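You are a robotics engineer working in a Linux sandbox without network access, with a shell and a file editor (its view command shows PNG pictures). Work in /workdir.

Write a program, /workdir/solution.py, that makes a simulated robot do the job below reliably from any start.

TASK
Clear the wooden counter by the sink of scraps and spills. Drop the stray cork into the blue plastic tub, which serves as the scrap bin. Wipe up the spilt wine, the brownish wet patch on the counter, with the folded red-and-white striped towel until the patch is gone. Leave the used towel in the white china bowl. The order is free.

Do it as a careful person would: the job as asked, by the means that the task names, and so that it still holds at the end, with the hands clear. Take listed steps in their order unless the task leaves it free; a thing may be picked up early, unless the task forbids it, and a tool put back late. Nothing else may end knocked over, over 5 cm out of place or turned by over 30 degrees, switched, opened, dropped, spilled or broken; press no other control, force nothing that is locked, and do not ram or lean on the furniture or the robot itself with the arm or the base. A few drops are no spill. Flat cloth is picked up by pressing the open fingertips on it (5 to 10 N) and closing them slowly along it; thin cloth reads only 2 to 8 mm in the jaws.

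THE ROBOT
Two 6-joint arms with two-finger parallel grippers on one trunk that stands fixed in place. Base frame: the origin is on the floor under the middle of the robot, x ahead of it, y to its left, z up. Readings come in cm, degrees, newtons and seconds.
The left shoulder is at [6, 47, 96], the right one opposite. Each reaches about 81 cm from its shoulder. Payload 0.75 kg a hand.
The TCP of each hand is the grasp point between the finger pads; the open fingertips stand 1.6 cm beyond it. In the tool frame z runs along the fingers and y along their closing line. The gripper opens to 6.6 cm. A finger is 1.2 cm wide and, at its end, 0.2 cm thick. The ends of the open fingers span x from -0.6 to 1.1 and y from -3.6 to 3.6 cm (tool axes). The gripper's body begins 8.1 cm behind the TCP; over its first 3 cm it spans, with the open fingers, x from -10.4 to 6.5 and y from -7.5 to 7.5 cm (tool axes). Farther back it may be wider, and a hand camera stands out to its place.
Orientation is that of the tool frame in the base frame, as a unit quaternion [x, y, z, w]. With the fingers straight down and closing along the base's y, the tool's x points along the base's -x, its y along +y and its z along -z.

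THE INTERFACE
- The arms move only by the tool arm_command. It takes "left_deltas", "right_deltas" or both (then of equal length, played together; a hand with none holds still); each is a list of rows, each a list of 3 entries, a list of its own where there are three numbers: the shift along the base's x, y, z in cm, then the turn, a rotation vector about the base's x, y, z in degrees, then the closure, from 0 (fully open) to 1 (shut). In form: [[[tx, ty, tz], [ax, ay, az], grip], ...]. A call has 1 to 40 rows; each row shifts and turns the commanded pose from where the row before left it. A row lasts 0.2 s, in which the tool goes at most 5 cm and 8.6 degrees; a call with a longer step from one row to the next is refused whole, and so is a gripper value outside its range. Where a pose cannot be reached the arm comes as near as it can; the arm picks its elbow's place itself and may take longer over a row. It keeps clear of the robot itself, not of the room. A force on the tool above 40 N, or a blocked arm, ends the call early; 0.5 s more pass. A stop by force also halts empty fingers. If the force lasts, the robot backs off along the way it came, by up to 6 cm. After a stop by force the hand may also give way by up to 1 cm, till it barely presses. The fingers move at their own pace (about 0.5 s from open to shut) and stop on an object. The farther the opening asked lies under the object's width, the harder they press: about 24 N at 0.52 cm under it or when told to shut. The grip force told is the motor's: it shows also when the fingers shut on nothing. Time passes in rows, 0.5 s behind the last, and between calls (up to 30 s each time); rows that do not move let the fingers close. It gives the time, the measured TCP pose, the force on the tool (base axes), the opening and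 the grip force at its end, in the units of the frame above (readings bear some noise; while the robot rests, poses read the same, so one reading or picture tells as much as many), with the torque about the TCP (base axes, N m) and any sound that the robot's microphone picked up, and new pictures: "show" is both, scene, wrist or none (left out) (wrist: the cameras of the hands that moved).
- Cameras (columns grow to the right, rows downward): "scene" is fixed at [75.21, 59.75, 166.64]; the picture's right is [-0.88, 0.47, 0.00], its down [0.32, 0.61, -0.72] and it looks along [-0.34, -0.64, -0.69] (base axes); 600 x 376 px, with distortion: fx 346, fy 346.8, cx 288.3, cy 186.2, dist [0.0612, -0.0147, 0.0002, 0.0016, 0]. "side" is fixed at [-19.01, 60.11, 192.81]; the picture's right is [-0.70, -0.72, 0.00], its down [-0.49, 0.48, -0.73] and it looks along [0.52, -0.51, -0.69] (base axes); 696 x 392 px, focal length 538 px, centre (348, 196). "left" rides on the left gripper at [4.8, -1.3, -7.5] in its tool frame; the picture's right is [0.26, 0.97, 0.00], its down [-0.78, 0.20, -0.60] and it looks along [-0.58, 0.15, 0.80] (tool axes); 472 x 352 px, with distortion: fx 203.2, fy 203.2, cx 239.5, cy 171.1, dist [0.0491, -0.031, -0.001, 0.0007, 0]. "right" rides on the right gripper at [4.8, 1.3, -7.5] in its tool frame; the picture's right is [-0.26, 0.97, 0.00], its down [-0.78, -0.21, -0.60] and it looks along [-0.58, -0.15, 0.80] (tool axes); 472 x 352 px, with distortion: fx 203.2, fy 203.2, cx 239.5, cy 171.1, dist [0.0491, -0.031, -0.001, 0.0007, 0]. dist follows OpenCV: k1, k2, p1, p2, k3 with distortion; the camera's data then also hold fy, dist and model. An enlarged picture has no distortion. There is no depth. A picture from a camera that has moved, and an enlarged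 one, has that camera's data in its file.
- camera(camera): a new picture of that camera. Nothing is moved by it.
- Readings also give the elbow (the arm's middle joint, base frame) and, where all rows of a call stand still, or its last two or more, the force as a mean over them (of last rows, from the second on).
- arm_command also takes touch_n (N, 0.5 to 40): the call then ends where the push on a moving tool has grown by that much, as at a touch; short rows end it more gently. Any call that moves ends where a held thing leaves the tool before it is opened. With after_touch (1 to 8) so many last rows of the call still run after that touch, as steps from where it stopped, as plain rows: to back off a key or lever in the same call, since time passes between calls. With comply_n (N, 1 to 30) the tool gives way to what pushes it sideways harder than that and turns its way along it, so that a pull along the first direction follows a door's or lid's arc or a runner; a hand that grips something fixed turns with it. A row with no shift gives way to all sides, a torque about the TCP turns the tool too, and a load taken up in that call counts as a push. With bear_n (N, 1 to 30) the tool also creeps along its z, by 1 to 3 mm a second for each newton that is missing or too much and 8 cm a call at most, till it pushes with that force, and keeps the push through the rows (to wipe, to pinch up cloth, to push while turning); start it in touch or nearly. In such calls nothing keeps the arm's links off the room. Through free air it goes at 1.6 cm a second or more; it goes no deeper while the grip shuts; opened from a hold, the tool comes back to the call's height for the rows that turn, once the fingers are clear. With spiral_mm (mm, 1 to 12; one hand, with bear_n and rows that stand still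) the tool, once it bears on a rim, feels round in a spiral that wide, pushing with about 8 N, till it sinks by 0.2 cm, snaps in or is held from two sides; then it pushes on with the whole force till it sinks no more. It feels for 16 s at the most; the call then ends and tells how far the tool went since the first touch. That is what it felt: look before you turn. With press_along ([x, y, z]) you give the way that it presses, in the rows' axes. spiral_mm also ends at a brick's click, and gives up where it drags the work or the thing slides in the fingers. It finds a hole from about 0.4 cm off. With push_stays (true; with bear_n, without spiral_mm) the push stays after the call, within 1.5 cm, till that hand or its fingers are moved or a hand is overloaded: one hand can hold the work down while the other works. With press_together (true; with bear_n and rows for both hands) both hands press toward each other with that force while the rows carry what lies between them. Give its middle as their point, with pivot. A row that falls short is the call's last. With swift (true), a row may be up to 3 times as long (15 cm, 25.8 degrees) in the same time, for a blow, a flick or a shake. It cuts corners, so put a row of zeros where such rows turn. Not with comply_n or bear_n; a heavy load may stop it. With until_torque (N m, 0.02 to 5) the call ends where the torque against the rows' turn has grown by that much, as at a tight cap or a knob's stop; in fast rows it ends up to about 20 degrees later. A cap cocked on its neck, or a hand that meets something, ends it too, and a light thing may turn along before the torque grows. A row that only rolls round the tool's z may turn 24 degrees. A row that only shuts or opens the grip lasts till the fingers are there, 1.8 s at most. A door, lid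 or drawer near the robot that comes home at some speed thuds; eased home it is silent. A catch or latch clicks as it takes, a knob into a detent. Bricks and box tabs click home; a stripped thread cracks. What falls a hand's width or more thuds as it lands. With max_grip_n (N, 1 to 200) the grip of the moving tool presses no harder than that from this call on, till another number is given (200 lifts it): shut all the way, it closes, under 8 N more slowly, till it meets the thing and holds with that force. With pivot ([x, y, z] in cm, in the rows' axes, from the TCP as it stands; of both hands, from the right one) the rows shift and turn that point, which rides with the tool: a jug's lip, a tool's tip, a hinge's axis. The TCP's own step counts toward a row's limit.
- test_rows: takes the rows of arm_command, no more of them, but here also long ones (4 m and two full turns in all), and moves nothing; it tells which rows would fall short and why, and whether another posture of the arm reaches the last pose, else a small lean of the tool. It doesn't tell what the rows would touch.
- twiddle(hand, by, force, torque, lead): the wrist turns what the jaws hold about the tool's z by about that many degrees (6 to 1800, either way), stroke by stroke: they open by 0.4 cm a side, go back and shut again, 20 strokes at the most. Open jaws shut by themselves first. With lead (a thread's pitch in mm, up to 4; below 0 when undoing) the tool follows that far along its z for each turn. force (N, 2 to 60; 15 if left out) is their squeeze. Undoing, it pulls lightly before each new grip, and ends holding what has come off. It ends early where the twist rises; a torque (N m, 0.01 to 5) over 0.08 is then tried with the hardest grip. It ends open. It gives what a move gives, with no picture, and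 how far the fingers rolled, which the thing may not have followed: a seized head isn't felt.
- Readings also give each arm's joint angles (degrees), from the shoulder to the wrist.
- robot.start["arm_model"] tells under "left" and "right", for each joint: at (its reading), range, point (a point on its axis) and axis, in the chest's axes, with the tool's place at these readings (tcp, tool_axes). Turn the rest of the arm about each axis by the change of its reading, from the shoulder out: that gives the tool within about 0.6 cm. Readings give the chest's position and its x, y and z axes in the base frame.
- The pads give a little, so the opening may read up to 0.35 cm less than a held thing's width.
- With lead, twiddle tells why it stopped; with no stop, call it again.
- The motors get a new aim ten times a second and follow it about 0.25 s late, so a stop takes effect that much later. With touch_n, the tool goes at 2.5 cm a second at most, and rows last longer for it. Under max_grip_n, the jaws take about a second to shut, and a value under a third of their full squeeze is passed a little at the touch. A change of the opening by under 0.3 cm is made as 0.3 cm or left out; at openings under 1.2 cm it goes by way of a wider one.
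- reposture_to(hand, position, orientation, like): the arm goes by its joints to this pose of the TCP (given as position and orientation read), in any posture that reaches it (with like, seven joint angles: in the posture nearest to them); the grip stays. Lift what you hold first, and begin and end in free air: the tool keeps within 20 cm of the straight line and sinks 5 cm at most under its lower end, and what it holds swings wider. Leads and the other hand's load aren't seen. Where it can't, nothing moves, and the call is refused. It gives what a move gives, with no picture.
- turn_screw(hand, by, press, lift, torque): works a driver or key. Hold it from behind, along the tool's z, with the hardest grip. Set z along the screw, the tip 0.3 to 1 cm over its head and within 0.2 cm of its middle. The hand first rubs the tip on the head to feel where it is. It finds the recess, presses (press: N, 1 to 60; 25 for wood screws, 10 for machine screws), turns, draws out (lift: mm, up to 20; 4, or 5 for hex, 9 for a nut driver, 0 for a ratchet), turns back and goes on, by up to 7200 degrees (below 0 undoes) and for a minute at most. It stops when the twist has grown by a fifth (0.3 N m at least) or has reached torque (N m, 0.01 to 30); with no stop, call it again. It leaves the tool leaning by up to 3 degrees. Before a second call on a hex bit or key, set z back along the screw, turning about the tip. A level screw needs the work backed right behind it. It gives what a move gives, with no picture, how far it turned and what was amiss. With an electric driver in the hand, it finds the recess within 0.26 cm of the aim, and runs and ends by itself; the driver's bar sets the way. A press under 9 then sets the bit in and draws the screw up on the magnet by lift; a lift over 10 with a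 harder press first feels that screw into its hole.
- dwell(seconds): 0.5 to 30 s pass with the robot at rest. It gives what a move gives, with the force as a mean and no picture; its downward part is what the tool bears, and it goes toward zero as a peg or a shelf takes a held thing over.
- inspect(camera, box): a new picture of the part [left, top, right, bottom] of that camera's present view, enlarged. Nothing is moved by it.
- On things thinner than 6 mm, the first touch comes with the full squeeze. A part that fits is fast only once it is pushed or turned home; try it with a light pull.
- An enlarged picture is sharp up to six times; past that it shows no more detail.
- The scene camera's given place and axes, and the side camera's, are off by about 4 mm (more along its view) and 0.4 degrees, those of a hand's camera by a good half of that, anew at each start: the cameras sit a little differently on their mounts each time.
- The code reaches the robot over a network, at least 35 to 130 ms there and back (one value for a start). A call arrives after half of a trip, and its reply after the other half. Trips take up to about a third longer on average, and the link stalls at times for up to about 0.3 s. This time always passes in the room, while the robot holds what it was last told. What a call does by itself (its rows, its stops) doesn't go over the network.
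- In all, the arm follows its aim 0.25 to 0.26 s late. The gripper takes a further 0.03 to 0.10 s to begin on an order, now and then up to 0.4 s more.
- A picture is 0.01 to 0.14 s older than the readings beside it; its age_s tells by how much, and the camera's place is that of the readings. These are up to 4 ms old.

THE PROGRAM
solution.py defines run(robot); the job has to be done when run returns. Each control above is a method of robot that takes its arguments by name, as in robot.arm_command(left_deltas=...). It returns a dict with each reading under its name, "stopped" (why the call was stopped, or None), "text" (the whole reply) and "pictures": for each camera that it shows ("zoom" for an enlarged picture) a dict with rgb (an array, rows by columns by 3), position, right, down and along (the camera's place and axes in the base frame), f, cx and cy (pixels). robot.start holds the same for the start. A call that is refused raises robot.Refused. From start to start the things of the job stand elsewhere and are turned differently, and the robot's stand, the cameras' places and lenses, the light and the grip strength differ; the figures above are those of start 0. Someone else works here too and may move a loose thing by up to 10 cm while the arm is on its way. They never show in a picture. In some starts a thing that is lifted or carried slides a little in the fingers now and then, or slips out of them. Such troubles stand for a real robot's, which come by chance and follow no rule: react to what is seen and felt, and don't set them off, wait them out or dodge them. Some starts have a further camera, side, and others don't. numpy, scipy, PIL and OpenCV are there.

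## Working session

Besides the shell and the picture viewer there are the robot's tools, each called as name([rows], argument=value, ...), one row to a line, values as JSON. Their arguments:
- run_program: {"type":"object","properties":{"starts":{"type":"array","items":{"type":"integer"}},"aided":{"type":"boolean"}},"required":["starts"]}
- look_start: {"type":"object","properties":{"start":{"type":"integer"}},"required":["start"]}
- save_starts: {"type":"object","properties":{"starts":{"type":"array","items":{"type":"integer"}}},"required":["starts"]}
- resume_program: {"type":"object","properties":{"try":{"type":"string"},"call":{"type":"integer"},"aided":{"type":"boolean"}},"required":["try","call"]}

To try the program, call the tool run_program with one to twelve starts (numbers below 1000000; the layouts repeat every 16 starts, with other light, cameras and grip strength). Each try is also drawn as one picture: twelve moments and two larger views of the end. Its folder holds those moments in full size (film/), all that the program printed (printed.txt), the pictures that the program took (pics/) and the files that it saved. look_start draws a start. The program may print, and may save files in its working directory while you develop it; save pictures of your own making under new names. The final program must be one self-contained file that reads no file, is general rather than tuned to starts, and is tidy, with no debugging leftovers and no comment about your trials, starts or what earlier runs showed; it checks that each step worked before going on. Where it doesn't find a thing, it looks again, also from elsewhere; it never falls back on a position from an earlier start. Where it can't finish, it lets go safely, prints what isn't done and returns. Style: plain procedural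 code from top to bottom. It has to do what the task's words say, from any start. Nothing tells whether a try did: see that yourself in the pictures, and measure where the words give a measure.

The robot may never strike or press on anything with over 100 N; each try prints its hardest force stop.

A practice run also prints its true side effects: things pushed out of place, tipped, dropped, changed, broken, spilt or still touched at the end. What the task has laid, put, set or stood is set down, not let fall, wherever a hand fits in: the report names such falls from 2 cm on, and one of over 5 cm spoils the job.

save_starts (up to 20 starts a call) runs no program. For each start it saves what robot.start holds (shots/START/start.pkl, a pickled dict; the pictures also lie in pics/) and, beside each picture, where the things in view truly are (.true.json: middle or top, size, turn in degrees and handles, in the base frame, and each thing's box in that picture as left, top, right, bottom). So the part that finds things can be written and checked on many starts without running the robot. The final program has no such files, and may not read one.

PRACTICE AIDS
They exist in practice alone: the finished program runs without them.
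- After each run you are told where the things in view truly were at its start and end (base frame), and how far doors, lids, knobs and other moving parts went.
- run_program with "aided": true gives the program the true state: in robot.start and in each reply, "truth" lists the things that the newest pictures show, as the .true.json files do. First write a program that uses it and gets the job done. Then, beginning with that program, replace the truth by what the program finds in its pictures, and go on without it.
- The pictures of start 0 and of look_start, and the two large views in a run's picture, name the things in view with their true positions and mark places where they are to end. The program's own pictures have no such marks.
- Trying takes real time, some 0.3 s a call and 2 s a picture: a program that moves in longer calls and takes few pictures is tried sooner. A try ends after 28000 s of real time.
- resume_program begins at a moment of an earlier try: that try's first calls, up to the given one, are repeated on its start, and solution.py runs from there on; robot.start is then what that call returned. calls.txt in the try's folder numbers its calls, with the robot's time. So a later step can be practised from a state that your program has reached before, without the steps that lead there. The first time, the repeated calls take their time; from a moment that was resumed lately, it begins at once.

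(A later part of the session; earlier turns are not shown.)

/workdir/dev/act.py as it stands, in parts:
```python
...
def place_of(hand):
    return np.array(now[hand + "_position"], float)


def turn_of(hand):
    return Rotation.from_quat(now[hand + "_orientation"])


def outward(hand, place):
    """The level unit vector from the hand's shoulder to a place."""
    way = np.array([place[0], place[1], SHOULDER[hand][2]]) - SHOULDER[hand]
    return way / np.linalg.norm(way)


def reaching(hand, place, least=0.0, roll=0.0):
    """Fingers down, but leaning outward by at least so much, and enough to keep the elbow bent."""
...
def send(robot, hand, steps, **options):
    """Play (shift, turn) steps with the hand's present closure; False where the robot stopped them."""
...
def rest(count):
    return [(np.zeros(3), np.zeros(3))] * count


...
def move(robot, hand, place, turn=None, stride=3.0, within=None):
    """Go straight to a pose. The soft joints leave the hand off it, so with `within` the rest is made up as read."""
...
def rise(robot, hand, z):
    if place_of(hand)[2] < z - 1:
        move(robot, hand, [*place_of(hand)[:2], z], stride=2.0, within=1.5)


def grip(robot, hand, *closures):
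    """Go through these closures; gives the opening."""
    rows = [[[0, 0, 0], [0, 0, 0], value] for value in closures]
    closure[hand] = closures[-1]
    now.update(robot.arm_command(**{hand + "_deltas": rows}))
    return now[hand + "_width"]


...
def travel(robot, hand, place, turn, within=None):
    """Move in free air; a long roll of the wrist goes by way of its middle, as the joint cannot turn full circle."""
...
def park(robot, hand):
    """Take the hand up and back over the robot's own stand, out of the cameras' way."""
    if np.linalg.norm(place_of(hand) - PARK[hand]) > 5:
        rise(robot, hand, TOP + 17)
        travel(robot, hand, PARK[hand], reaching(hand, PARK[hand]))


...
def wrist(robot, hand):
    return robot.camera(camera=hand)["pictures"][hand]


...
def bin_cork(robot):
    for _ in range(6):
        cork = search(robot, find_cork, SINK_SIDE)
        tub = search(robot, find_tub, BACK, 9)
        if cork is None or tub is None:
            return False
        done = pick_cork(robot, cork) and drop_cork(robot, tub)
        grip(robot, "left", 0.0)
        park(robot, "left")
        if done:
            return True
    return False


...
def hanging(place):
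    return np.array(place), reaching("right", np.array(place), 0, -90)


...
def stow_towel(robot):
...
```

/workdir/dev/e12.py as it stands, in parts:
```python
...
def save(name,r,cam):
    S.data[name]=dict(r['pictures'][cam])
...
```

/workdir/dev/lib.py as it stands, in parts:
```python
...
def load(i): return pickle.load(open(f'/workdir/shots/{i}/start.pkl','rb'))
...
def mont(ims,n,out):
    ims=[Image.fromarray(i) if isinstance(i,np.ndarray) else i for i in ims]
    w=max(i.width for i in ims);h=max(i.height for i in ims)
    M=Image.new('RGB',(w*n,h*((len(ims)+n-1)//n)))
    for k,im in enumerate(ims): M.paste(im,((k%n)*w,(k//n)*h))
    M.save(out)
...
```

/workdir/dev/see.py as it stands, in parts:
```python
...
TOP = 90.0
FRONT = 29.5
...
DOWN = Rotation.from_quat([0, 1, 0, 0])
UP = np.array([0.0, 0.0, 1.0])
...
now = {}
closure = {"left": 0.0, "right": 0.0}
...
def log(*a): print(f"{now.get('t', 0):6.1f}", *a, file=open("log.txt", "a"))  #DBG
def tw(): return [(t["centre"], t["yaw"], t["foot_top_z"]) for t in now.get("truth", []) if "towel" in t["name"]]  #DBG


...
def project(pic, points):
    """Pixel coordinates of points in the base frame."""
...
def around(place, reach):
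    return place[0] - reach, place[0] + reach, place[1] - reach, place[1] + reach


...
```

```bash
cd /workdir && ls runs | tail -20; grep -E " P |stand out|STOP" runs/020_start*/log.txt | cut -c1-230
```

```text
017_start18
017_start20
017_start21
017_start9
018_start0
018_start13
018_start18
018_start2
019_start0
019_start11
019_start18
019_start20
019_start23
019_start9
020_start0
020_start11
020_start18
020_start20
020_start7
020_start9
runs/020_start0/log.txt:   4.9 stand out 29.80000000000006 52.124306 21.0 4.4329996 5.757305335998474
runs/020_start0/log.txt:  28.0 stand out 29.80000000000006 45.558384 21.0 4.4329996 -0.8086164474487916
runs/020_start0/log.txt:  45.9 stand out 29.80000000000006 46.700497 21.0 4.4329996 0.3334962844848022
runs/020_start0/log.txt:  96.0 P L60  [21 F6 c12.7] [16 F4 c9.2] [13 F8 c7.6] [([43.8, -24.9], -89.0, 0)] [([42.1, -24.7, 97.5], 0.0, [90.2, 104.9])] 1.71
runs/020_start0/log.txt: 109.7 P ham45  [23 F-3 c14.6] [20 F8 c12.0] [15 F6 c9.6] [13 F4 c8.4] [([43.7, -24.9], -88.0, 0)] [([42.6, -26.0, 98.4], 1.0, [91.4, 105.4])] 1.69
runs/020_start0/log.txt: 127.0 P hamC  [23 F5 c14.9] [20 F7 c12.1] [16 F11 c10.2] [12 F7 c8.4] [11 F-3 c8.1] [([44.7, -22.3], -38.0, 10)] [([43.0, -22.5, 98.1], 24.0, [91.6, 104.7])] 1.61
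runs/020_start0/log.txt: 141.9 P rim  [22 F-9 c15.0] [18 F4 c12.8] [14 F5 c11.0] [13 F3 c10.2] [([45.5, -22.6], -37.0, 0)] [([41.8, -18.1, 100.1], 36.0, [93.8, 106.3])] 1.61
runs/020_start0/log.txt: 155.8 P far  [22 F-1 c15.6] [19 F2 c12.4] [15 F6 c9.4] [12 F6 c7.6] [([40.3, -25.4], -16.0, 0)] [([38.5, -26.1, 97.6], -56.0, [89.4, 105.8])] 1.61
runs/020_start0/log.txt: 162.9 P laid [([37.6, -24.2, 95.7], -51.0, [89.2, 102.3])] [([40.2, -25.4], -16.0, 0)]
runs/020_start11/log.txt:  24.9 stand out 29.500000000000057 50.603794 21.3 4.4839997 4.287794589996281
runs/020_start11/log.txt:  44.0 stand out 29.500000000000057 45.71734 21.3 4.4839997 -0.5986609458923908
runs/020_start11/log.txt:  93.8 P L60  [20 F6 c12.7] [16 F5 c10.5] [14 F4 c10.0] [([40.0, -36.9], -90.0, 0)] [([40.6, -38.1, 100.0], 163.0, [93.8, 106.1])] 1.62
runs/020_start11/log.txt: 106.5 P ham45  [23 F4 c15.6] [20 F8 c12.0] [15 F6 c10.4] [13 F5 c7.8] [([40.0, -36.8], -91.0, 0)] [([38.8, -38.0, 97.8], 173.0, [90.1, 105.4])] 1.6
runs/020_start11/log.txt: 121.6 P hamC  [23 F5 c14.2] [20 F8 c11.3] [16 F7 c9.0] [12 F2 c7.0] [11 F-4 c6.4] [([39.7, -36.9], -101.0, 0)] [([41.9, -37.2, 96.4], 160.0, [89.4, 103.3])] 1.6
runs/020_start11/log.txt: 135.9 P rim  [22 F-3 c13.0] [18 F7 c10.9] [14 F4 c10.5] [13 F6 c9.2] [([39.7, -36.9], -101.0, 0)] [([43.9, -38.1, 99.1], 138.0, [93.3, 105.0])] 1.6
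runs/020_start11/log.txt: 148.5 P far  [22 F6 c13.4] [19 F7 c13.8] [15 F6 c10.6] [13 F5 c8.8] [([39.4, -37.2], -97.0, 0)] [([42.3, -39.5, 98.8], 149.0, [92.5, 105.2])] 1.6
runs/020_start11/log.txt: 154.0 P laid [([40.4, -37.5, 95.2], 147.0, [89.3, 101.1])] [([39.4, -37.2], -97.0, 0)]
runs/020_start18/log.txt:   5.0 stand out 29.60000000000006 45.925 16.65 3.6934998 3.368499422073306
runs/020_start18/log.txt:  25.2 stand out 29.60000000000006 41.92071 16.65 3.6934998 -0.6357882976532565
runs/020_start18/log.txt:  42.9 stand out 29.60000000000006 42.85222 16.65 3.6934998 0.2957188129424466
runs/020_start18/log.txt:  93.6 P L60  [21 F6 c14.5] [16 F2 c9.7] [13 F10 c7.1] [([42.5, -25.0], -90.0, 0)] [([40.6, -26.3, 97.1], -56.0, [89.5, 104.8])] 1.64
runs/020_start18/log.txt: 108.5 P ham45  [23 F-9 c15.9] [20 F6 c14.3] [15 F3 c10.1] [13 F8 c8.4] [([42.3, -25.1], -93.0, 1)] [([43.7, -25.4, 98.4], -57.0, [92.5, 104.3])] 1.61
runs/020_start18/log.txt: 124.5 P hamC  [23 F-5 c15.4] [20 F4 c12.6] [16 F5 c8.9] [12 F2 c6.7] [11 F-4 c6.5] [([42.5, -24.8], -90.0, 0)] [([43.7, -25.2, 96.5], -60.0, [90.1, 102.9])] 1.61
runs/020_start18/log.txt: 138.8 P rim  [22 F-0 c14.8] [18 F5 c10.8] [14 F4 c10.2] [13 F4 c9.7] [([42.0, -25.6], -95.0, 14)] [([43.7, -24.9, 99.8], -57.0, [94.8, 104.9])] 1.61
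runs/020_start18/log.txt: 151.9 P far  [22 F-1 c14.9] [19 F-10 c13.2] [15 F8 c10.4] [13 F4 c11.1] [([41.5, -26.6], -100.0, 26)] [([42.0, -27.0, 101.1], -60.0, [93.6, 108.6])] 1.61
runs/020_start18/log.txt: 158.4 P laid [([43.7, -24.6, 95.7], -61.0, [89.3, 102.1])] [([43.1, -24.9], -102.0, 0)]
runs/020_start20/log.txt:   4.9 stand out 27.800000000000033 46.65547 17.249998 3.7954996 5.400973272323576
runs/020_start20/log.txt:  24.7 stand out 27.800000000000033 40.830944 17.249998 3.7954996 -0.4235544681549399
runs/020_start20/log.txt:  72.8 P L60  [21 F5 c13.8] [16 F4 c11.0] [14 F4 c9.4] [([40.8, -34.8], -90.0, 6)] [([40.3, -33.3, 99.4], -72.0, [93.7, 105.1])] 1.69
runs/020_start20/log.txt:  86.5 P ham45  [23 F-7 c15.7] [20 F6 c13.2] [15 F6 c8.7] [13 F4 c7.0] [([41.2, -34.9], -88.0, 0)] [([39.2, -33.9, 97.0], -72.0, [89.0, 105.1])] 1.64
runs/020_start20/log.txt: 103.4 P hamC  [23 F-2 c15.9] [20 F6 c13.0] [16 F6 c9.2] [12 F6 c6.7] [11 F-5 c6.5] [([41.3, -35.0], -87.0, 0)] [([41.0, -33.0, 96.5], -74.0, [89.8, 103.3])] 1.61
runs/020_start20/log.txt: 118.2 P rim  [22 F-6 c14.7] [18 F6 c12.2] [14 F6 c10.6] [13 F6 c10.3] [([39.8, -34.9], -88.0, 19)] [([41.2, -33.9, 100.3], -72.0, [93.8, 106.8])] 1.61
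runs/020_start20/log.txt: 131.7 P far  [23 F-2 c15.3] [19 F6 c12.9] [15 F5 c8.4] [13 F5 c7.0] [([41.4, -35.0], -85.0, 0)] [([38.1, -34.0, 97.0], -74.0, [88.7, 105.4])] 1.61
runs/020_start20/log.txt: 137.4 P laid [([37.9, -33.9, 96.2], -76.0, [88.7, 103.8])] [([41.4, -35.0], -85.0, 0)]
runs/020_start7/log.txt:  24.8 stand out 29.500000000000057 50.493977 20.099998 4.2799997 5.173977851867619
runs/020_start7/log.txt:  45.5 stand out 29.500000000000057 44.410664 20.099998 4.2799997 -0.9093351364136311
runs/020_start7/log.txt:  63.1 stand out 29.500000000000057 45.579636 20.099998 4.2799997 0.2596368789672283
runs/020_start7/log.txt: 109.1 P L60  [20 F5 c13.7] [16 F6 c9.5] [14 F4 c7.6] [([39.8, -35.3], -99.0, 0)] [([39.3, -34.9, 97.6], 110.0, [89.4, 105.8])] 1.69
runs/020_start7/log.txt: 121.5 P ham45  [23 F-10 c16.7] [20 F6 c12.2] [15 F5 c8.9] [13 F5 c7.6] [([39.8, -35.2], -100.0, 0)] [([38.9, -35.0, 97.6], 103.0, [89.2, 105.9])] 1.68
runs/020_start7/log.txt: 136.2 P hamC  [23 F-7 c15.3] [20 F7 c13.6] [16 F5 c12.3] [13 F7 c9.4] [11 F-4 c7.8] [([39.7, -35.1], -100.0, 0)] [([40.7, -33.0, 97.8], 104.0, [90.8, 104.8])] 1.67
runs/020_start7/log.txt: 150.8 P rim  [22 F-6 c14.5] [18 F6 c11.6] [14 F4 c11.4] [12 F4 c9.4] [([38.7, -34.2], -111.0, 0)] [([39.9, -31.8, 99.4], 89.0, [93.6, 105.2])] 1.65
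runs/020_start7/log.txt: 163.7 P far  [23 F1 c15.4] [19 F7 c14.3] [15 F6 c11.8] [13 F6 c10.2] [([37.3, -33.5], -114.0, 17)] [([35.2, -29.7, 100.2], 110.0, [93.3, 107.0])] 1.65
runs/020_start7/log.txt: 168.7 P laid [([37.4, -31.5, 96.3], 103.0, [90.7, 101.9])] [([38.6, -34.4], -116.0, 0)]
runs/020_start9/log.txt:  26.9 stand out 29.400000000000055 48.54212 17.25 3.7954998 5.687621688842718
runs/020_start9/log.txt:  47.5 stand out 29.400000000000055 42.3696 17.25 3.7954998 -0.48490180969243823
runs/020_start9/log.txt:  98.6 P L60  [20 F6 c14.5] [16 F5 c12.4] [13 F5 c11.4] [([40.0, -38.5], -90.0, 0)] [([40.8, -40.0, 101.4], 110.0, [96.6, 106.2])] 1.77
runs/020_start9/log.txt: 111.8 P ham45  [23 F4 c16.2] [20 F7 c14.9] [15 F6 c12.0] [13 F4 c10.4] [([39.9, -39.7], -90.0, 14)] [([42.2, -40.3, 100.4], 110.0, [94.9, 105.9])] 1.63
runs/020_start9/log.txt: 128.9 STOP right 128.9 [ 39.4 -38.2 103. ] stopped in row 2 (right hand): the force on the tool passed its limit at 49 N (the readings are from after the stop); the commanded pose is now the me
runs/020_start9/log.txt: 128.9 P hamC  [23 F-6 c16.1] [20 F8 c12.9] [16 F6 c9.7] [14 F17 c8.6] [13 F8 c8.1] [([40.4, -38.4], -93.0, 0)] [([41.9, -38.6, 98.1], 110.0, [90.1, 106.1])] 1.63
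runs/020_start9/log.txt: 143.6 P rim  [22 F5 c14.7] [18 F10 c11.3] [14 F5 c8.7] [13 F4 c7.5] [([40.4, -38.5], -92.0, 0)] [([41.9, -40.8, 97.5], 110.0, [89.2, 105.7])] 1.63
runs/020_start9/log.txt: 156.8 P far  [23 F-0 c15.4] [19 F7 c14.6] [15 F5 c11.9] [13 F5 c9.4] [([40.4, -38.5], -92.0, 0)] [([41.6, -40.4, 99.4], 109.0, [92.8, 105.9])] 1.63
runs/020_start9/log.txt: 162.5 P laid [([40.1, -39.4, 96.5], 125.0, [90.0, 103.0])] [([40.4, -38.5], -92.0, 0)]
```

```bash
cd /workdir && cat dev/t7.py dev/lib.py | head -70; ls tries 2>/dev/null | tail -3; ls; ls runs/020_start0 runs/020_start0/pics | head -60
```

```text
import sys,glob; sys.path.insert(0,'/workdir/dev')
from lib import *
# usage: t7.py run cam n width starts...
run,cam,n,w=sys.argv[1],sys.argv[2],int(sys.argv[3]),int(sys.argv[4])
ims=[]
for s in sys.argv[5:]:
    fs=sorted(glob.glob(f'/workdir/runs/{run}_start{s}/pics/*_{cam}.png'))[-n:]
    for f in fs:
        im=Image.open(f).convert('RGB'); im=im.resize((w,int(w*im.height/im.width))); ImageDraw.Draw(im).text((3,3),f'{s} {f[-13:-4]}',fill=(255,255,0)); ims.append(im)
    ims+=[Image.new('RGB',(10,10))]*(n-len(fs))
mont(ims,n,'/workdir/dev/'+('m2' if cam=='zoom' else 'm1')+'.png')
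import pickle,json,numpy as np,cv2
from PIL import Image,ImageDraw
def load(i): return pickle.load(open(f'/workdir/shots/{i}/start.pkl','rb'))
def truth(i): return {t['name']:t for t in json.load(open(f'/workdir/shots/{i}/pics/000_scene.true.json'))['things']}
def project(p,P):
    d=np.asarray(P,float)-p['position']
    z=d@p['along']; x=d@p['right']/z; y=d@p['down']/z
    if p.get('dist') is not None:
        k1,k2,p1,p2,k3=p['dist']; r2=x*x+y*y; g=1+k1*r2+k2*r2*r2+k3*r2**3
        x,y=x*g+2*p1*x*y+p2*(r2+2*x*x), y*g+p1*(r2+2*y*y)+2*p2*x*y
    return np.stack([p['cx']+p['f']*x,p['cy']+p.get('fy',p['f'])*y],-1)
def top(p,z=90,x0=20,x1=95,y0=-60,y1=50,res=0.25):
    xs=np.arange(x1,x0,-res); ys=np.arange(y1,y0,-res)
    X,Y=np.meshgrid(xs,ys,indexing='ij')
    uv=project(p,np.stack([X,Y,np.full_like(X,z)],-1)).astype(np.float32)
    return cv2.remap(p['rgb'],uv[...,0]-0.5,uv[...,1]-0.5,cv2.INTER_CUBIC)
def mont(ims,n,out):
    ims=[Image.fromarray(i) if isinstance(i,np.ndarray) else i for i in ims]
    w=max(i.width for i in ims);h=max(i.height for i in ims)
    M=Image.new('RGB',(w*n,h*((len(ims)+n-1)//n)))
    for k,im in enumerate(ims): M.paste(im,((k%n)*w,(k//n)*h))
    M.save(out)
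def pic(path):
    p={k:(np.array(v) if isinstance(v,list) else v) for k,v in json.load(open(path[:-4]+'.json')).items()}
    p['rgb']=np.array(Image.open(path).convert('RGB')); return p
dev
pics
runs
shots
solution.py
start0
runs/020_start0:
calls.txt
film
film.png
log.txt
pics
printed.txt
solution.py

runs/020_start0/pics:
000_left.json
000_left.png
000_right.json
000_right.png
000_scene.json
000_scene.png
000_side.json
000_side.png
003_zoom.json
003_zoom.png
005_zoom.json
005_zoom.png
006_zoom.json
006_zoom.png
007_zoom.json
007_zoom.png
016_zoom.json
016_zoom.png
025_zoom.json
025_zoom.png
026_zoom.json
026_zoom.png
033_zoom.json
033_zoom.png
042_zoom.json
042_zoom.png
043_zoom.json
043_zoom.png
046_right.json
046_right.png
064_right.json
064_right.png
068_right.json
068_right.png
074_right.json
074_right.png
081_right.json
081_right.png
090_zoom.json
090_zoom.png
103_zoom.json
103_zoom.png
119_zoom.json
119_zoom.png
132_zoom.json
132_zoom.png
145_zoom.json
145_zoom.png
151_zoom.json
151_zoom.png
```

```bash
cd /workdir && python3 dev/t7.py 020 zoom 6 250 0 9 11 18 20 7 && python3 dev/t7.py 020 right 1 472 0 9 11 18 20 7 && python3 -c "
from PIL import Image
im=Image.open('/workdir/dev/m1.png'); print(im.size)
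w,h=im.size; h1=h//6
M=Image.new('RGB',(w*3,h1*2))
for k in range(6): M.paste(im.crop((0,k*h1,w,(k+1)*h1)),((k%3)*w,(k//3)*h1))
M.save('/workdir/dev/m1.png')"
```

```text
(472, 2112)
```

View /workdir/dev/m2.png

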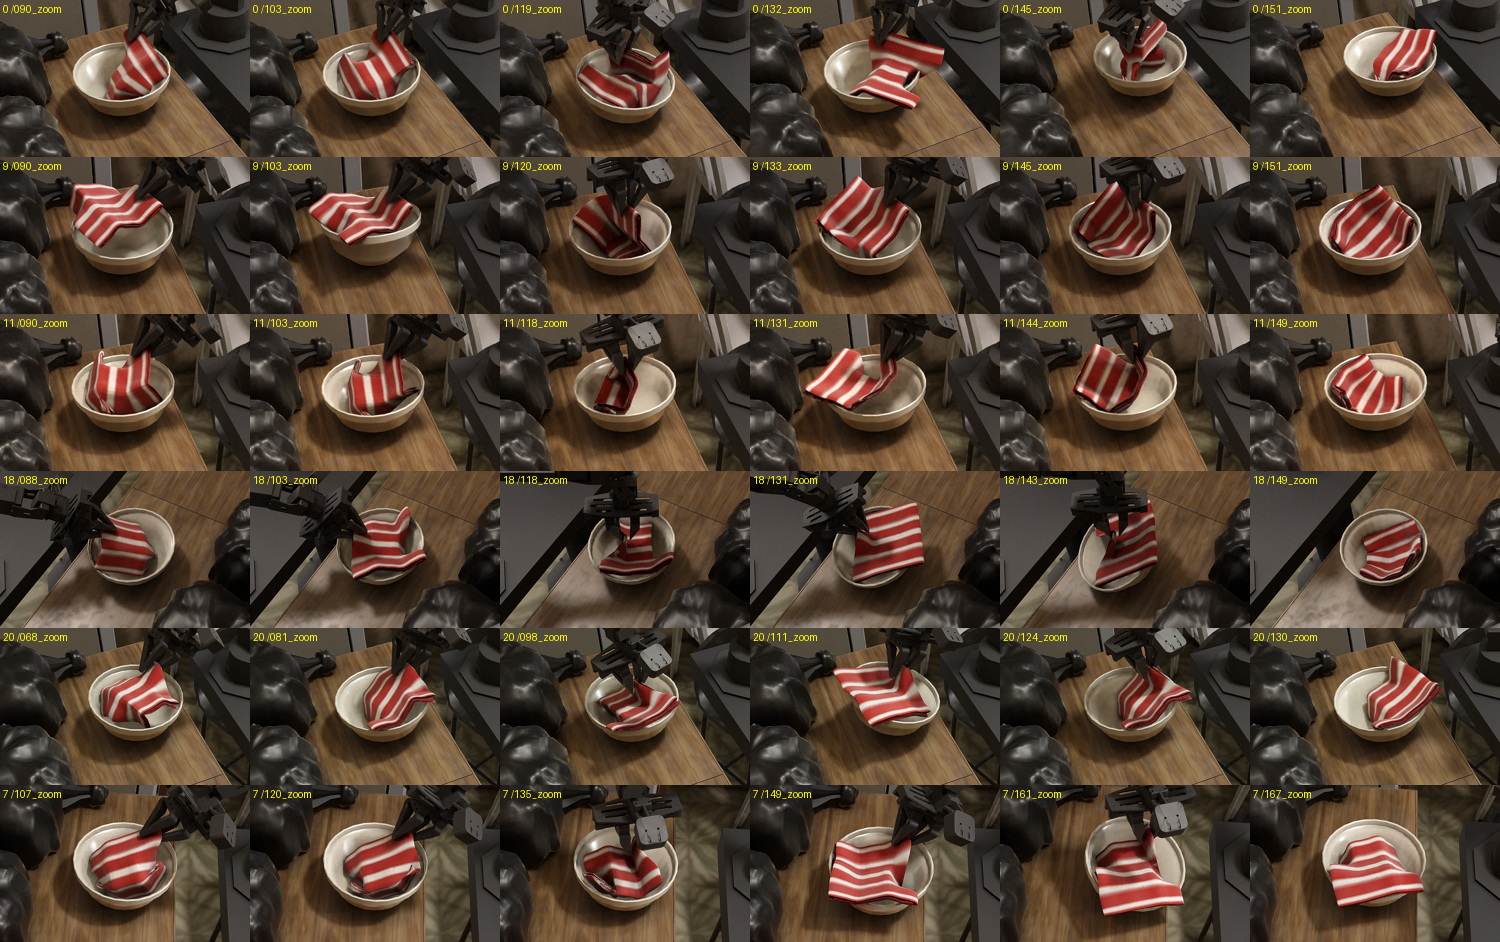

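View /workdir/dev/m1.png

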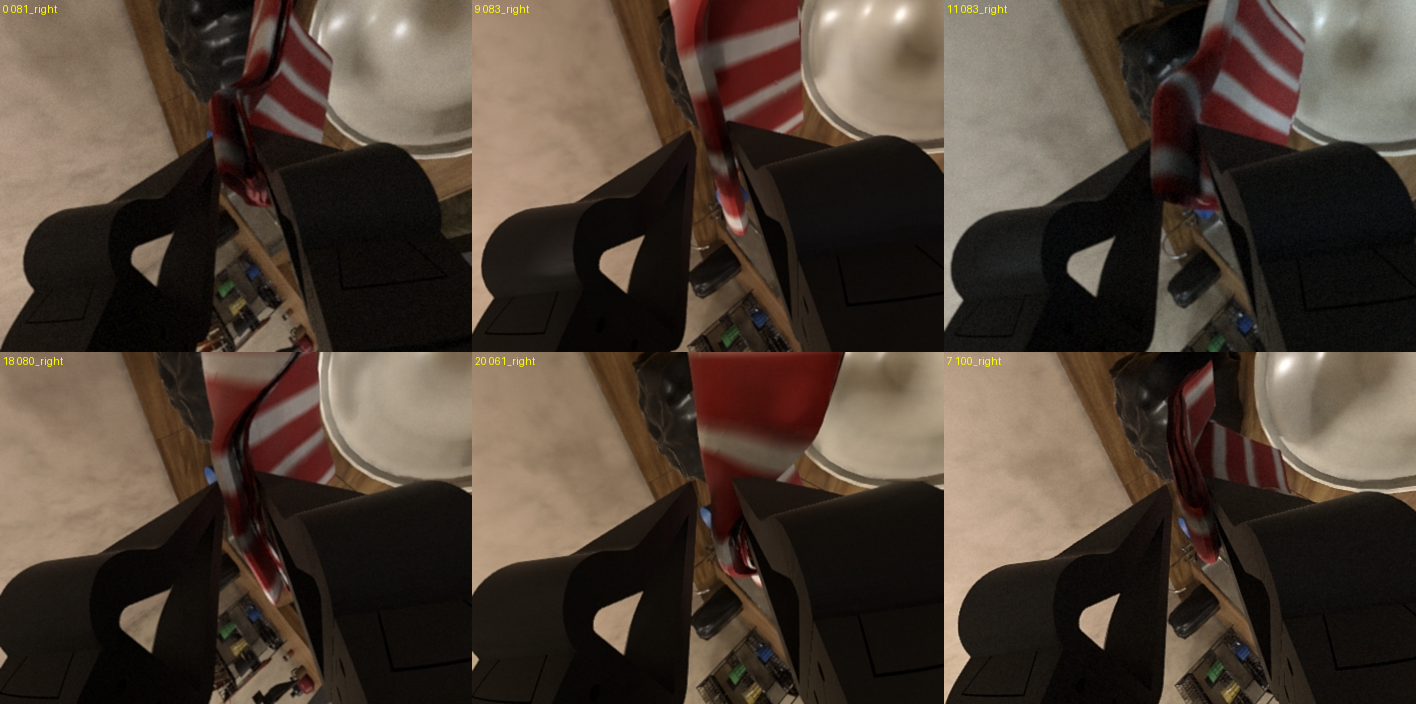

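```bash
cd /workdir && cat > dev/r3.py <<'EOF'


def bw(): return [(t["centre"][:2], t["yaw"], t["tilt"]) for t in now.get("truth", []) if "bowl" in t["name"]]


def box(robot, bowl):
    pic = robot.start["pictures"]["scene"]; a = around(bowl, 16)
    corners = project(pic, [[x, y, z] for x in a[:2] for y in a[2:] for z in (TOP, TOP + 12)])
    low, high = (np.clip(c, 0, pic["rgb"].shape[1::-1]).astype(int) for c in (corners.min(0), corners.max(0) + 1))
    return [int(v) for v in (*low, *high)]


def note(robot, bowl, name):
    now["truth"] = robot.inspect(camera="scene", box=box(robot, bowl))["truth"]
    try:
        (c, yaw, z), (b, byaw, tilt) = tw()[0], bw()[0]
        log("P", name, f"hand {place_of('right')[2]-90:.1f} towel {c[0]-b[0]:.1f} {c[1]-b[1]:.1f} z {z[0]-90:.1f}..{z[1]-90:.1f} bowl {b} {byaw} {tilt}")
    except IndexError: log("P", name, "?")


def lay_in_bowl(robot, bowl):
    hand = "right"
    y = place_of(hand)[1]
    move(robot, hand, np.array([FRONT + 7, y, TOP + 18]), Rotation.from_euler("zy", [90, -25], degrees=True) * DOWN, 2.0)
    move(robot, hand, *hanging([bowl[0], (y + bowl[1]) / 2 + 6, TOP + 30]), 2.0)
    P = {"A": [(1, 30, 0), (1, 23, 0), (-2.5, 20, 20), (-6, 16, 40), (-6.5, 13, 45)],
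         "B": [(-4, 28, 45), (-4, 21, 45), (-5.5, 16.5, 50), (-6, 13.5, 50)]}
    name = "AB"[int(robot.start["left_position"][0] * 100) % 2]
    way = outward(hand, bowl); middle = np.array([*bowl, TOP])
    for k, (out, height, lean) in enumerate(P[name]):
        p = middle + out * way + height * UP
        move(robot, hand, p, reaching(hand, p, lean, -90), 1.2 if k else 2.5, 1.2)
        if k == 0: note(robot, bowl, name + " over")
    note(robot, bowl, name + " held")
    grip(robot, hand, 0.6, 0.45, 0.3, 0.3)
    move(robot, hand, place_of(hand) - 6 * turn_of(hand).apply(UP), stride=1.5)
    p = middle - 10 * way + 25 * UP
    closure[hand] = 0.0
    travel(robot, hand, p, reaching(hand, p))
    wrist(robot, hand)
    note(robot, bowl, name + " laid")
    closure[hand] = 1.0
    p = middle + 15 * UP
    move(robot, hand, p + 4 * UP, reaching(hand, p))
    move(robot, hand, p, reaching(hand, p), 2.0, 0.8)
    for _ in range(5):
        before = place_of(hand)
        send(robot, hand, rest(8), bear_n=3, press_along=[0, 0, -1])
        log("tuck", place_of(hand), now["right_ft_force"])
        if before[2] - place_of(hand)[2] < 0.4 or place_of(hand)[2] < TOP + 7: break
    note(robot, bowl, name + " press")
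    rise(robot, hand, TOP + 19)
    p = middle - 10 * way + 25 * UP
    closure[hand] = 0.0
    travel(robot, hand, p, reaching(hand, p))
    wrist(robot, hand)
    park(robot, hand)
    note(robot, bowl, name + " end")
    log([t for t in now["truth"] if "towel" in t["name"]])


def run(robot):
    now.update(robot.start)
    park(robot, "left"); park(robot, "right")
    stow_towel(robot)
EOF
cat dev/see.py dev/act.py dev/r3.py > solution.py; python3 -c "
import sys; sys.path.insert(0,'dev')
from lib import *
for s in (0,2,4,5,7,9,11,12,13,14,18,20,21,23,26,29,31): print(s,'AB'[int(load(s)['left_position'][0]*100)%2],end='; ')"
```

```text
0 A; 2 A; 4 A; 5 A; 7 A; 9 A; 11 A; 12 A; 13 B; 14 B; 18 B; 20 A; 21 B; 23 B; 26 B; 29 A; 31 A; 
```

run_program(starts=[0,2,4,5,7,9,11,12,13,14,18,20], aided=true)

```text
start 0: the program ran to its end; ended at 122 s after 92 calls; force stops 0; side effects: none; picture: runs/021_start0/film.png
truly, at the start (base frame, cm): cork middle [55.1, 32.9, 91.3], turned -58.0 degrees; food tub middle [74.5, 21.7, 94.0], turned -111.0 degrees; folded tea towel middle [40.7, 1.2, 90.8], turned -33.0 degrees; china bowl middle [43.7, -25.0, 94.3], turned -90.0 degrees; bagged parcel middle [65.1, -38.3, 98.0], turned -90.0 degrees
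truly, at the end (base frame, cm): cork middle [55.1, 32.9, 91.3], turned -58.0 degrees; food tub middle [74.5, 21.7, 94.0], turned -111.0 degrees; folded tea towel middle [40.3, -24.4, 96.3], turned -3.0 degrees; china bowl middle [43.6, -24.9, 94.3], turned -93.0 degrees

start 2: the program ran to its end; ended at 133 s after 107 calls; force stops 0; side effects: clean towel was laid on the spill, not wiped over it; picture: runs/021_start2/film.png
truly, at the start (base frame, cm): cork middle [48.6, 29.1, 91.3], turned 110.0 degrees; food tub middle [74.4, 20.4, 94.0], turned 1.0 degrees; folded tea towel middle [37.1, 0.9, 90.8], turned -90.0 degrees; china bowl middle [42.5, -25.0, 94.3], turned -90.0 degrees; bagged parcel middle [63.9, -38.3, 98.0], turned -90.0 degrees
truly, at the end (base frame, cm): cork middle [48.6, 29.1, 91.3], turned 110.0 degrees; food tub middle [74.4, 20.4, 94.0], turned 1.0 degrees; folded tea towel middle [40.1, -25.9, 96.9], turned -62.0 degrees; china bowl middle [42.5, -25.0, 94.3], turned -90.0 degrees

start 4: the program ran to its end; ended at 100 s after 78 calls; force stops 0; side effects: clean towel was laid on the spill, not wiped over it; picture: runs/021_start4/film.png
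truly, at the start (base frame, cm): cork middle [40.5, 18.3, 91.3], turned 179.0 degrees; food tub middle [70.6, 11.2, 94.0], turned 149.0 degrees; folded tea towel middle [39.3, -7.7, 90.8], turned -95.0 degrees; china bowl middle [41.2, -35.0, 94.3], turned -90.0 degrees
truly, at the end (base frame, cm): cork middle [40.5, 18.3, 91.3], turned 179.0 degrees; food tub middle [70.6, 11.2, 94.0], turned 149.0 degrees; folded tea towel middle [38.9, -33.4, 96.9], turned -60.0 degrees; china bowl middle [40.4, -34.5, 94.3], turned -74.0 degrees

start 5: the program ran to its end; ended at 126 s after 97 calls; force stops 0; side effects: none; picture: runs/021_start5/film.png
truly, at the start (base frame, cm): cork middle [44.7, 7.8, 91.3], turned 88.0 degrees; food tub middle [65.7, 14.1, 94.0], turned 107.0 degrees; folded tea towel middle [42.3, -14.1, 90.8], turned 89.0 degrees; china bowl middle [40.0, -37.0, 94.3], turned -90.0 degrees
truly, at the end (base frame, cm): cork middle [44.7, 7.8, 91.3], turned 88.0 degrees; food tub middle [65.7, 14.1, 94.0], turned 107.0 degrees; folded tea towel middle [39.2, -38.5, 96.9], turned 150.0 degrees; china bowl middle [40.0, -37.0, 94.3], turned -91.0 degrees

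start 7: the program ran to its end; ended at 143 s after 111 calls; force stops 0; side effects: none; picture: runs/021_start7/film.png
truly, at the start (base frame, cm): cork middle [36.1, 20.1, 91.3], turned -48.0 degrees; food tub middle [69.8, 15.5, 94.0], turned 75.0 degrees; folded tea towel middle [38.5, -13.1, 90.8], turned 65.0 degrees; china bowl middle [40.0, -35.8, 94.3], turned -90.0 degrees
truly, at the end (base frame, cm): cork middle [36.1, 20.1, 91.3], turned -48.0 degrees; food tub middle [69.8, 15.5, 94.0], turned 75.0 degrees; folded tea towel middle [38.3, -33.0, 95.7], turned -79.0 degrees; china bowl middle [39.9, -35.8, 94.3], turned -89.0 degrees

start 9: the program ran to its end; ended at 127 s after 95 calls; force stops 0; side effects: none; picture: runs/021_start9/film.png
truly, at the start (base frame, cm): cork middle [51.3, 18.2, 91.3], turned 65.0 degrees; food tub middle [66.2, 20.3, 94.0], turned -26.0 degrees; folded tea towel middle [40.2, -14.4, 90.8], turned 90.0 degrees; china bowl middle [40.0, -38.5, 94.3], turned -90.0 degrees
truly, at the end (base frame, cm): cork middle [51.3, 18.2, 91.3], turned 65.0 degrees; food tub middle [66.2, 20.3, 94.0], turned -26.0 degrees; folded tea towel middle [39.3, -38.6, 95.9], turned 114.0 degrees; china bowl middle [40.0, -38.5, 94.3], turned -90.0 degrees

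start 11: the program ran to its end; ended at 142 s after 111 calls; force stops 0; side effects: none; picture: runs/021_start11/film.png
truly, at the start (base frame, cm): cork middle [33.7, 8.9, 91.3], turned 117.0 degrees; food tub middle [66.3, 19.9, 94.0], turned 5.0 degrees; folded tea towel middle [39.5, -10.6, 90.8], turned 139.0 degrees; china bowl middle [40.0, -36.9, 94.3], turned -90.0 degrees
truly, at the end (base frame, cm): cork middle [33.7, 8.9, 91.3], turned 117.0 degrees; food tub middle [66.3, 19.9, 94.0], turned 5.0 degrees; folded tea towel middle [39.3, -38.0, 96.8], turned 144.0 degrees; china bowl middle [40.0, -36.9, 94.3], turned -90.0 degrees

start 12: the program ran to its end; ended at 123 s after 98 calls; force stops 0; side effects: clean towel was laid on the spill, not wiped over it; picture: runs/021_start12/film.png
truly, at the start (base frame, cm): cork middle [51.5, 33.9, 91.3], turned -67.0 degrees; food tub middle [73.7, 26.1, 94.0], turned -166.0 degrees; folded tea towel middle [43.4, 2.2, 90.8], turned -69.0 degrees; china bowl middle [41.6, -25.0, 94.3], turned -90.0 degrees; bagged parcel middle [63.0, -38.3, 98.0], turned -90.0 degrees
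truly, at the end (base frame, cm): cork middle [51.5, 33.9, 91.3], turned -67.0 degrees; food tub middle [73.7, 26.1, 94.0], turned -166.0 degrees; folded tea towel middle [39.5, -27.6, 97.4], turned -24.0 degrees; china bowl middle [41.6, -25.0, 94.3], turned -90.0 degrees

start 13: the program ran to its end; ended at 133 s after 98 calls; force stops 0; side effects: clean towel was laid on the spill, not wiped over it; picture: runs/021_start13/film.png
truly, at the start (base frame, cm): cork middle [41.2, 20.6, 91.3], turned -79.0 degrees; food tub middle [73.6, 20.1, 94.0], turned 112.0 degrees; folded tea towel middle [43.1, 0.7, 90.8], turned -89.0 degrees; china bowl middle [40.0, -28.1, 94.3], turned -90.0 degrees; bagged parcel middle [61.4, -41.4, 98.0], turned -90.0 degrees
truly, at the end (base frame, cm): cork middle [41.2, 20.6, 91.3], turned -79.0 degrees; food tub middle [73.6, 20.1, 94.0], turned 112.0 degrees; folded tea towel middle [39.5, -28.9, 95.9], turned -51.0 degrees; china bowl middle [40.0, -28.1, 94.3], turned -90.0 degrees

start 14: the program ran to its end; ended at 117 s after 92 calls; force stops 0; side effects: none; picture: runs/021_start14/film.png
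truly, at the start (base frame, cm): cork middle [44.7, 14.8, 91.3], turned -129.0 degrees; food tub middle [68.8, 15.7, 94.0], turned -22.0 degrees; folded tea towel middle [39.4, -14.9, 90.8], turned -91.0 degrees; china bowl middle [40.0, -36.1, 94.3], turned -90.0 degrees
truly, at the end (base frame, cm): cork middle [44.7, 14.8, 91.3], turned -129.0 degrees; food tub middle [68.8, 15.7, 94.0], turned -22.0 degrees; folded tea towel middle [36.2, -37.2, 96.5], turned -75.0 degrees; china bowl middle [40.0, -36.1, 94.3], turned -90.0 degrees

start 18: the program ran to its end; ended at 120 s after 92 calls; force stops 0; side effects: clean towel was laid on the spill, not wiped over it; picture: runs/021_start18/film.png
truly, at the start (base frame, cm): cork middle [48.6, 29.1, 91.3], turned 110.0 degrees; food tub middle [74.4, 20.4, 94.0], turned 1.0 degrees; folded tea towel middle [37.1, 0.9, 90.8], turned -90.0 degrees; china bowl middle [42.5, -25.0, 94.3], turned -90.0 degrees; bagged parcel middle [63.9, -38.3, 98.0], turned -90.0 degrees
truly, at the end (base frame, cm): cork middle [48.6, 29.1, 91.3], turned 110.0 degrees; food tub middle [74.4, 20.4, 94.0], turned 1.0 degrees; folded tea towel middle [39.9, -26.5, 96.9], turned -57.0 degrees; china bowl middle [42.5, -25.0, 94.3], turned -90.0 degrees

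start 20: the program ran to its end; ended at 102 s after 78 calls; force stops 0; side effects: clean towel was laid on the spill, not wiped over it; picture: runs/021_start20/film.png
truly, at the start (base frame, cm): cork middle [40.5, 18.3, 91.3], turned 179.0 degrees; food tub middle [70.6, 11.2, 94.0], turned 149.0 degrees; folded tea towel middle [39.3, -7.7, 90.8], turned -95.0 degrees; china bowl middle [41.2, -35.0, 94.3], turned -90.0 degrees
truly, at the end (base frame, cm): cork middle [40.5, 18.3, 91.3], turned 179.0 degrees; food tub middle [70.6, 11.2, 94.0], turned 149.0 degrees; folded tea towel middle [39.2, -33.2, 96.9], turned -62.0 degrees; china bowl middle [40.5, -34.5, 94.3], turned -75.0 degrees
```

```bash
cd /workdir && for s in 0 2 4 5 7 9 11 12 13 14 18 20; do echo "== $s"; grep -E " P |STOP" runs/021_start$s/log.txt | grep -v over | cut -c10-120; done; tail -1 runs/021_start0/log.txt; grep tuck runs/021_start4/log.txt runs/021_start2/log.txt | cut -c1-100
python3 - <<'EOF'
import sys,glob; sys.path.insert(0,'/workdir/dev')
from lib import *
ims=[]
for s in (0,2,4,5,7,9,11,12,13,14,18,20):
    z=sorted(glob.glob(f'/workdir/runs/021_start{s}/pics/*_zoom.png'))[-4:]
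    r=sorted(glob.glob(f'/workdir/runs/021_start{s}/pics/*_right.png'))[-2:]
    for f in (z[0],r[0],z[2],r[1]):
        im=Image.open(f).convert('RGB'); im=im.resize((200,150)); ImageDraw.Draw(im).text((3,3),f'{s}',fill=(255,255,0)); ims.append(im)
mont(ims,8,'/workdir/dev/m1.png')
EOF
```

```text
== 0
A held hand 13.9 towel -2.4 0.7 z 1.7..16.2 bowl [43.6, -24.9] -93.0 0
A laid hand 25.9 towel -3.1 0.7 z 1.0..11.6 bowl [43.6, -24.9] -93.0 0
A press hand 10.6 towel -3.3 0.6 z 0.9..11.6 bowl [43.6, -24.9] -93.0 0
A end hand 23.8 towel -3.3 0.5 z 1.0..11.6 bowl [43.6, -24.9] -93.0 0
== 2
A held hand 14.1 towel -2.6 -0.9 z 0.1..14.8 bowl [42.5, -25.0] -90.0 0
A laid hand 25.8 towel -2.6 -0.9 z 0.1..13.5 bowl [42.5, -25.0] -90.0 0
A press hand 11.6 towel -2.4 -0.9 z 0.1..13.8 bowl [42.5, -25.0] -90.0 0
A end hand 23.7 towel -2.4 -0.9 z 0.1..13.8 bowl [42.5, -25.0] -90.0 0
== 4
A held hand 13.4 towel -1.6 0.9 z 4.6..15.2 bowl [40.2, -35.1] -81.0 11
A laid hand 25.6 towel -1.8 1.0 z 1.5..12.2 bowl [40.4, -34.5] -74.0 0
A press hand 11.7 towel -1.5 1.1 z 1.5..12.2 bowl [40.4, -34.5] -74.0 0
A end hand 23.4 towel -1.5 1.1 z 1.5..12.2 bowl [40.4, -34.5] -74.0 0
== 5
A held hand 12.8 towel -1.5 -2.3 z 7.0..15.5 bowl [40.0, -37.0] -91.0 0
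A laid hand 25.4 towel -0.9 -3.4 z 0.4..15.1 bowl [40.0, -37.0] -91.0 0
A press hand 9.5 towel -0.8 -1.6 z 0.5..13.4 bowl [40.0, -37.0] -91.0 0
A end hand 23.9 towel -0.8 -1.5 z 0.5..13.4 bowl [40.0, -37.0] -91.0 0
== 7
A held hand 13.6 towel -2.3 -1.3 z 0.2..16.3 bowl [39.9, -35.8] -89.0 0
A laid hand 25.5 towel -1.6 2.8 z -0.2..11.7 bowl [39.9, -35.8] -89.0 0
A press hand 9.3 towel -1.6 2.8 z -0.2..11.7 bowl [39.9, -35.8] -89.0 0
A end hand 23.1 towel -1.6 2.8 z -0.2..11.7 bowl [39.9, -35.8] -89.0 0
== 9
A held hand 14.2 towel -1.4 -0.6 z -0.5..14.9 bowl [40.0, -38.5] -90.0 0
A laid hand 25.6 towel -0.9 -0.5 z -0.5..11.5 bowl [40.0, -38.5] -90.0 0
A press hand 11.4 towel -0.7 -0.1 z -0.5..12.3 bowl [40.0, -38.5] -90.0 0
A end hand 23.5 towel -0.7 -0.1 z -0.5..12.3 bowl [40.0, -38.5] -90.0 0
== 11
A held hand 14.0 towel 0.1 -2.6 z 2.3..16.2 bowl [40.0, -36.9] -90.0 0
A laid hand 25.9 towel -0.8 -1.0 z 0.9..13.0 bowl [40.0, -36.9] -90.0 0
A press hand 10.6 towel -0.7 -1.0 z 0.8..12.9 bowl [40.0, -36.9] -90.0 0
A end hand 23.8 towel -0.7 -1.1 z 0.8..12.9 bowl [40.0, -36.9] -90.0 0
== 12
A held hand 14.1 towel -0.9 -2.4 z 0.3..18.9 bowl [41.6, -25.0] -90.0 0
A laid hand 25.9 towel -2.1 -2.3 z -0.8..15.5 bowl [41.6, -25.0] -90.0 0
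A press hand 8.7 towel -2.1 -2.6 z -0.9..15.7 bowl [41.6, -25.0] -90.0 0
A end hand 23.3 towel -2.1 -2.6 z -0.9..15.7 bowl [41.6, -25.0] -90.0 0
== 13
B held hand 13.7 towel 0.0 -2.1 z 4.3..15.8 bowl [40.0, -28.1] -90.0 0
B laid hand 25.9 towel 0.1 -2.0 z 2.4..11.5 bowl [40.0, -28.1] -90.0 0
B press hand 9.7 towel -0.5 -0.8 z 0.0..11.9 bowl [40.0, -28.1] -90.0 0
B end hand 23.5 towel -0.5 -0.8 z 0.0..11.8 bowl [40.0, -28.1] -90.0 0
== 14
B held hand 14.5 towel -4.0 -1.1 z 0.3..16.6 bowl [40.0, -36.1] -90.0 0
B laid hand 25.8 towel -3.8 -1.1 z 0.1..12.8 bowl [40.0, -36.1] -90.0 0
B press hand 11.8 towel -3.8 -1.1 z 0.1..13.1 bowl [40.0, -36.1] -90.0 0
B end hand 23.6 towel -3.8 -1.1 z 0.1..12.9 bowl [40.0, -36.1] -90.0 0
== 18
B held hand 14.6 towel -2.7 -1.9 z 0.3..16.5 bowl [42.5, -25.0] -90.0 0
B laid hand 25.6 towel -2.9 -1.9 z -0.1..13.4 bowl [42.5, -25.0] -90.0 0
B press hand 11.3 towel -2.6 -1.5 z 0.1..13.8 bowl [42.5, -25.0] -90.0 0
B end hand 23.7 towel -2.6 -1.5 z 0.1..13.7 bowl [42.5, -25.0] -90.0 0
== 20
A held hand 13.2 towel -1.6 1.3 z 4.1..15.0 bowl [40.1, -35.0] -82.0 12
A laid hand 25.6 towel -1.7 1.3 z 1.8..12.0 bowl [40.5, -34.5] -75.0 0
A press hand 11.7 towel -1.3 1.3 z 1.8..11.9 bowl [40.5, -34.5] -75.0 0
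A end hand 23.3 towel -1.3 1.3 z 1.8..12.0 bowl [40.5, -34.5] -75.0 0
 121.6 [{'name': 'folded tea towel', 'centre': [40.3, -24.4, 96.3], 'size': [15.8, 16.4, 1.7], 'yaw': -3.0, 'tilt': 5, 'foot_top_z': [91.0, 101.6]}]
runs/021_start4/log.txt:  87.4 tuck [ 40.8 -34.7 103.4] [6.3, 2.5, 5.5]
runs/021_start4/log.txt:  89.6 tuck [ 40.8 -34.8 102.3] [6.2, 0.9, 5.8]
runs/021_start4/log.txt:  91.8 tuck [ 40.7 -34.7 101.7] [4.8, 2.6, 11.7]
runs/021_start4/log.txt:  94.0 tuck [ 40.7 -34.7 101.7] [3.6, 0.7, 8.7]
runs/021_start2/log.txt: 123.4 tuck [ 43.  -25.8 102.8] [10.9, 7.9, 5.4]
runs/021_start2/log.txt: 125.5 tuck [ 43.  -25.8 101.6] [10.7, 7.5, 8.0]
runs/021_start2/log.txt: 127.7 tuck [ 42.9 -25.8 101.6] [10.1, 6.4, 10.0]
```

View /workdir/dev/m1.png

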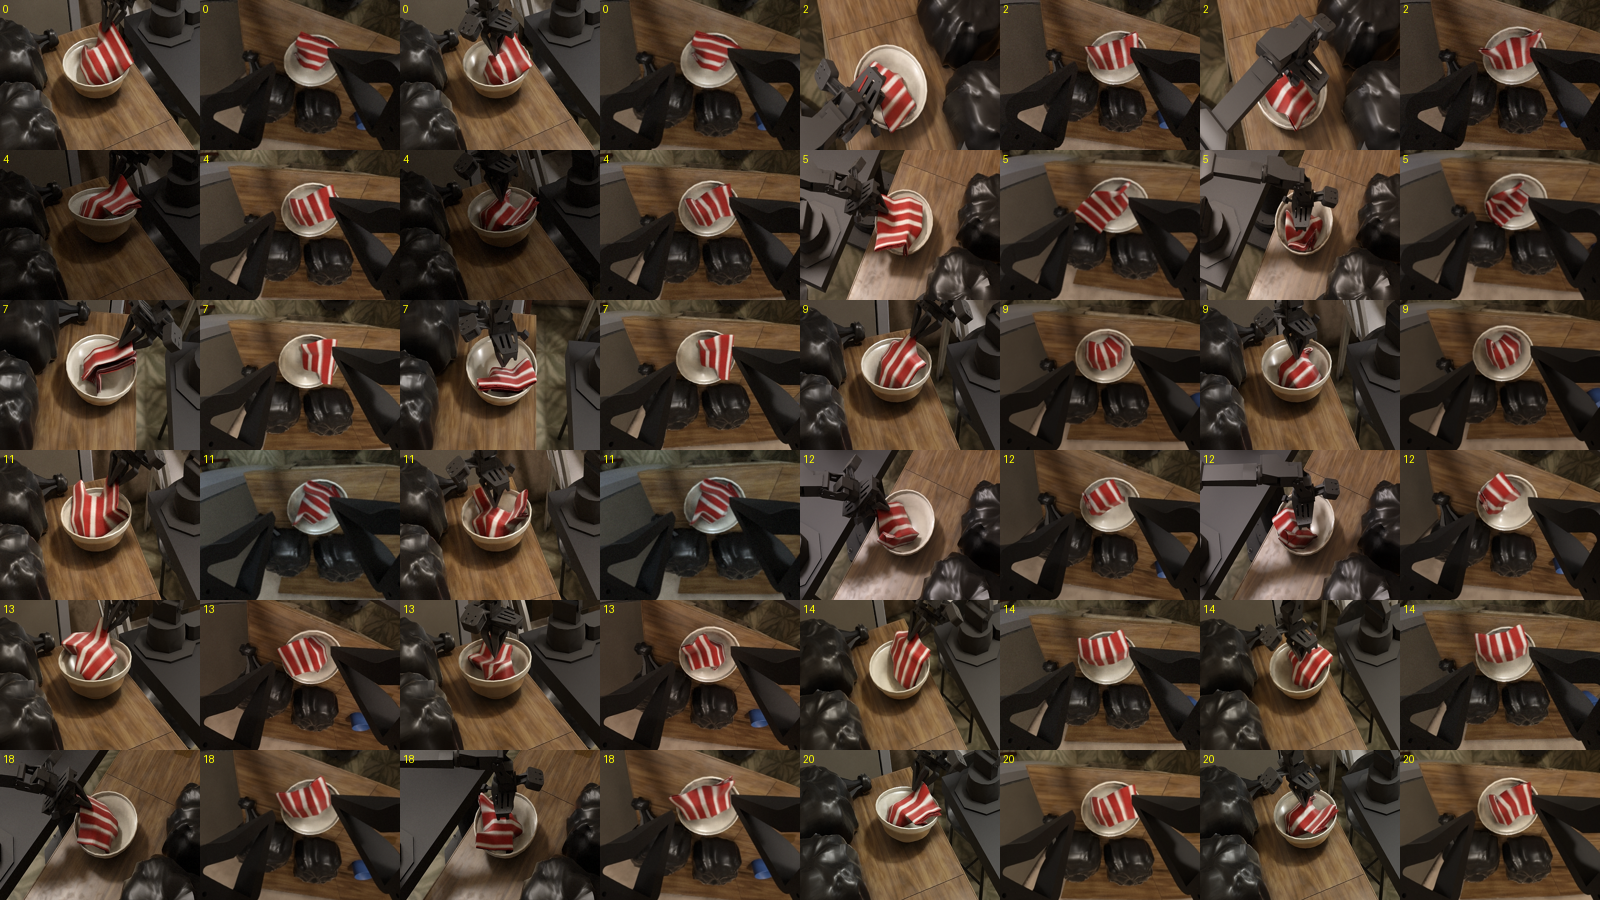

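```bash
cd /workdir && python3 - <<'EOF'
s=open('dev/r3.py').read()
s=s.replace('''    name = "AB"[int(robot.start["left_position"][0] * 100) % 2]''','''    P["C"] = [(3, 30, 0), (3, 20.5, 0), (-1.5, 18.5, 10), (-5, 14.5, 25)]
    name = "C"''')
s=s.replace('''    for _ in range(5):
        before = place_of(hand)
        send(robot, hand, rest(8), bear_n=3''','''    for _ in range(6):
        before = place_of(hand)
        send(robot, hand, rest(6), bear_n=8''').replace("< 0.4 or","< 0.25 or")
open('dev/r3.py','w').write(s)
EOF
cat dev/see.py dev/act.py dev/r3.py > solution.py
```

```text
(no output)
```

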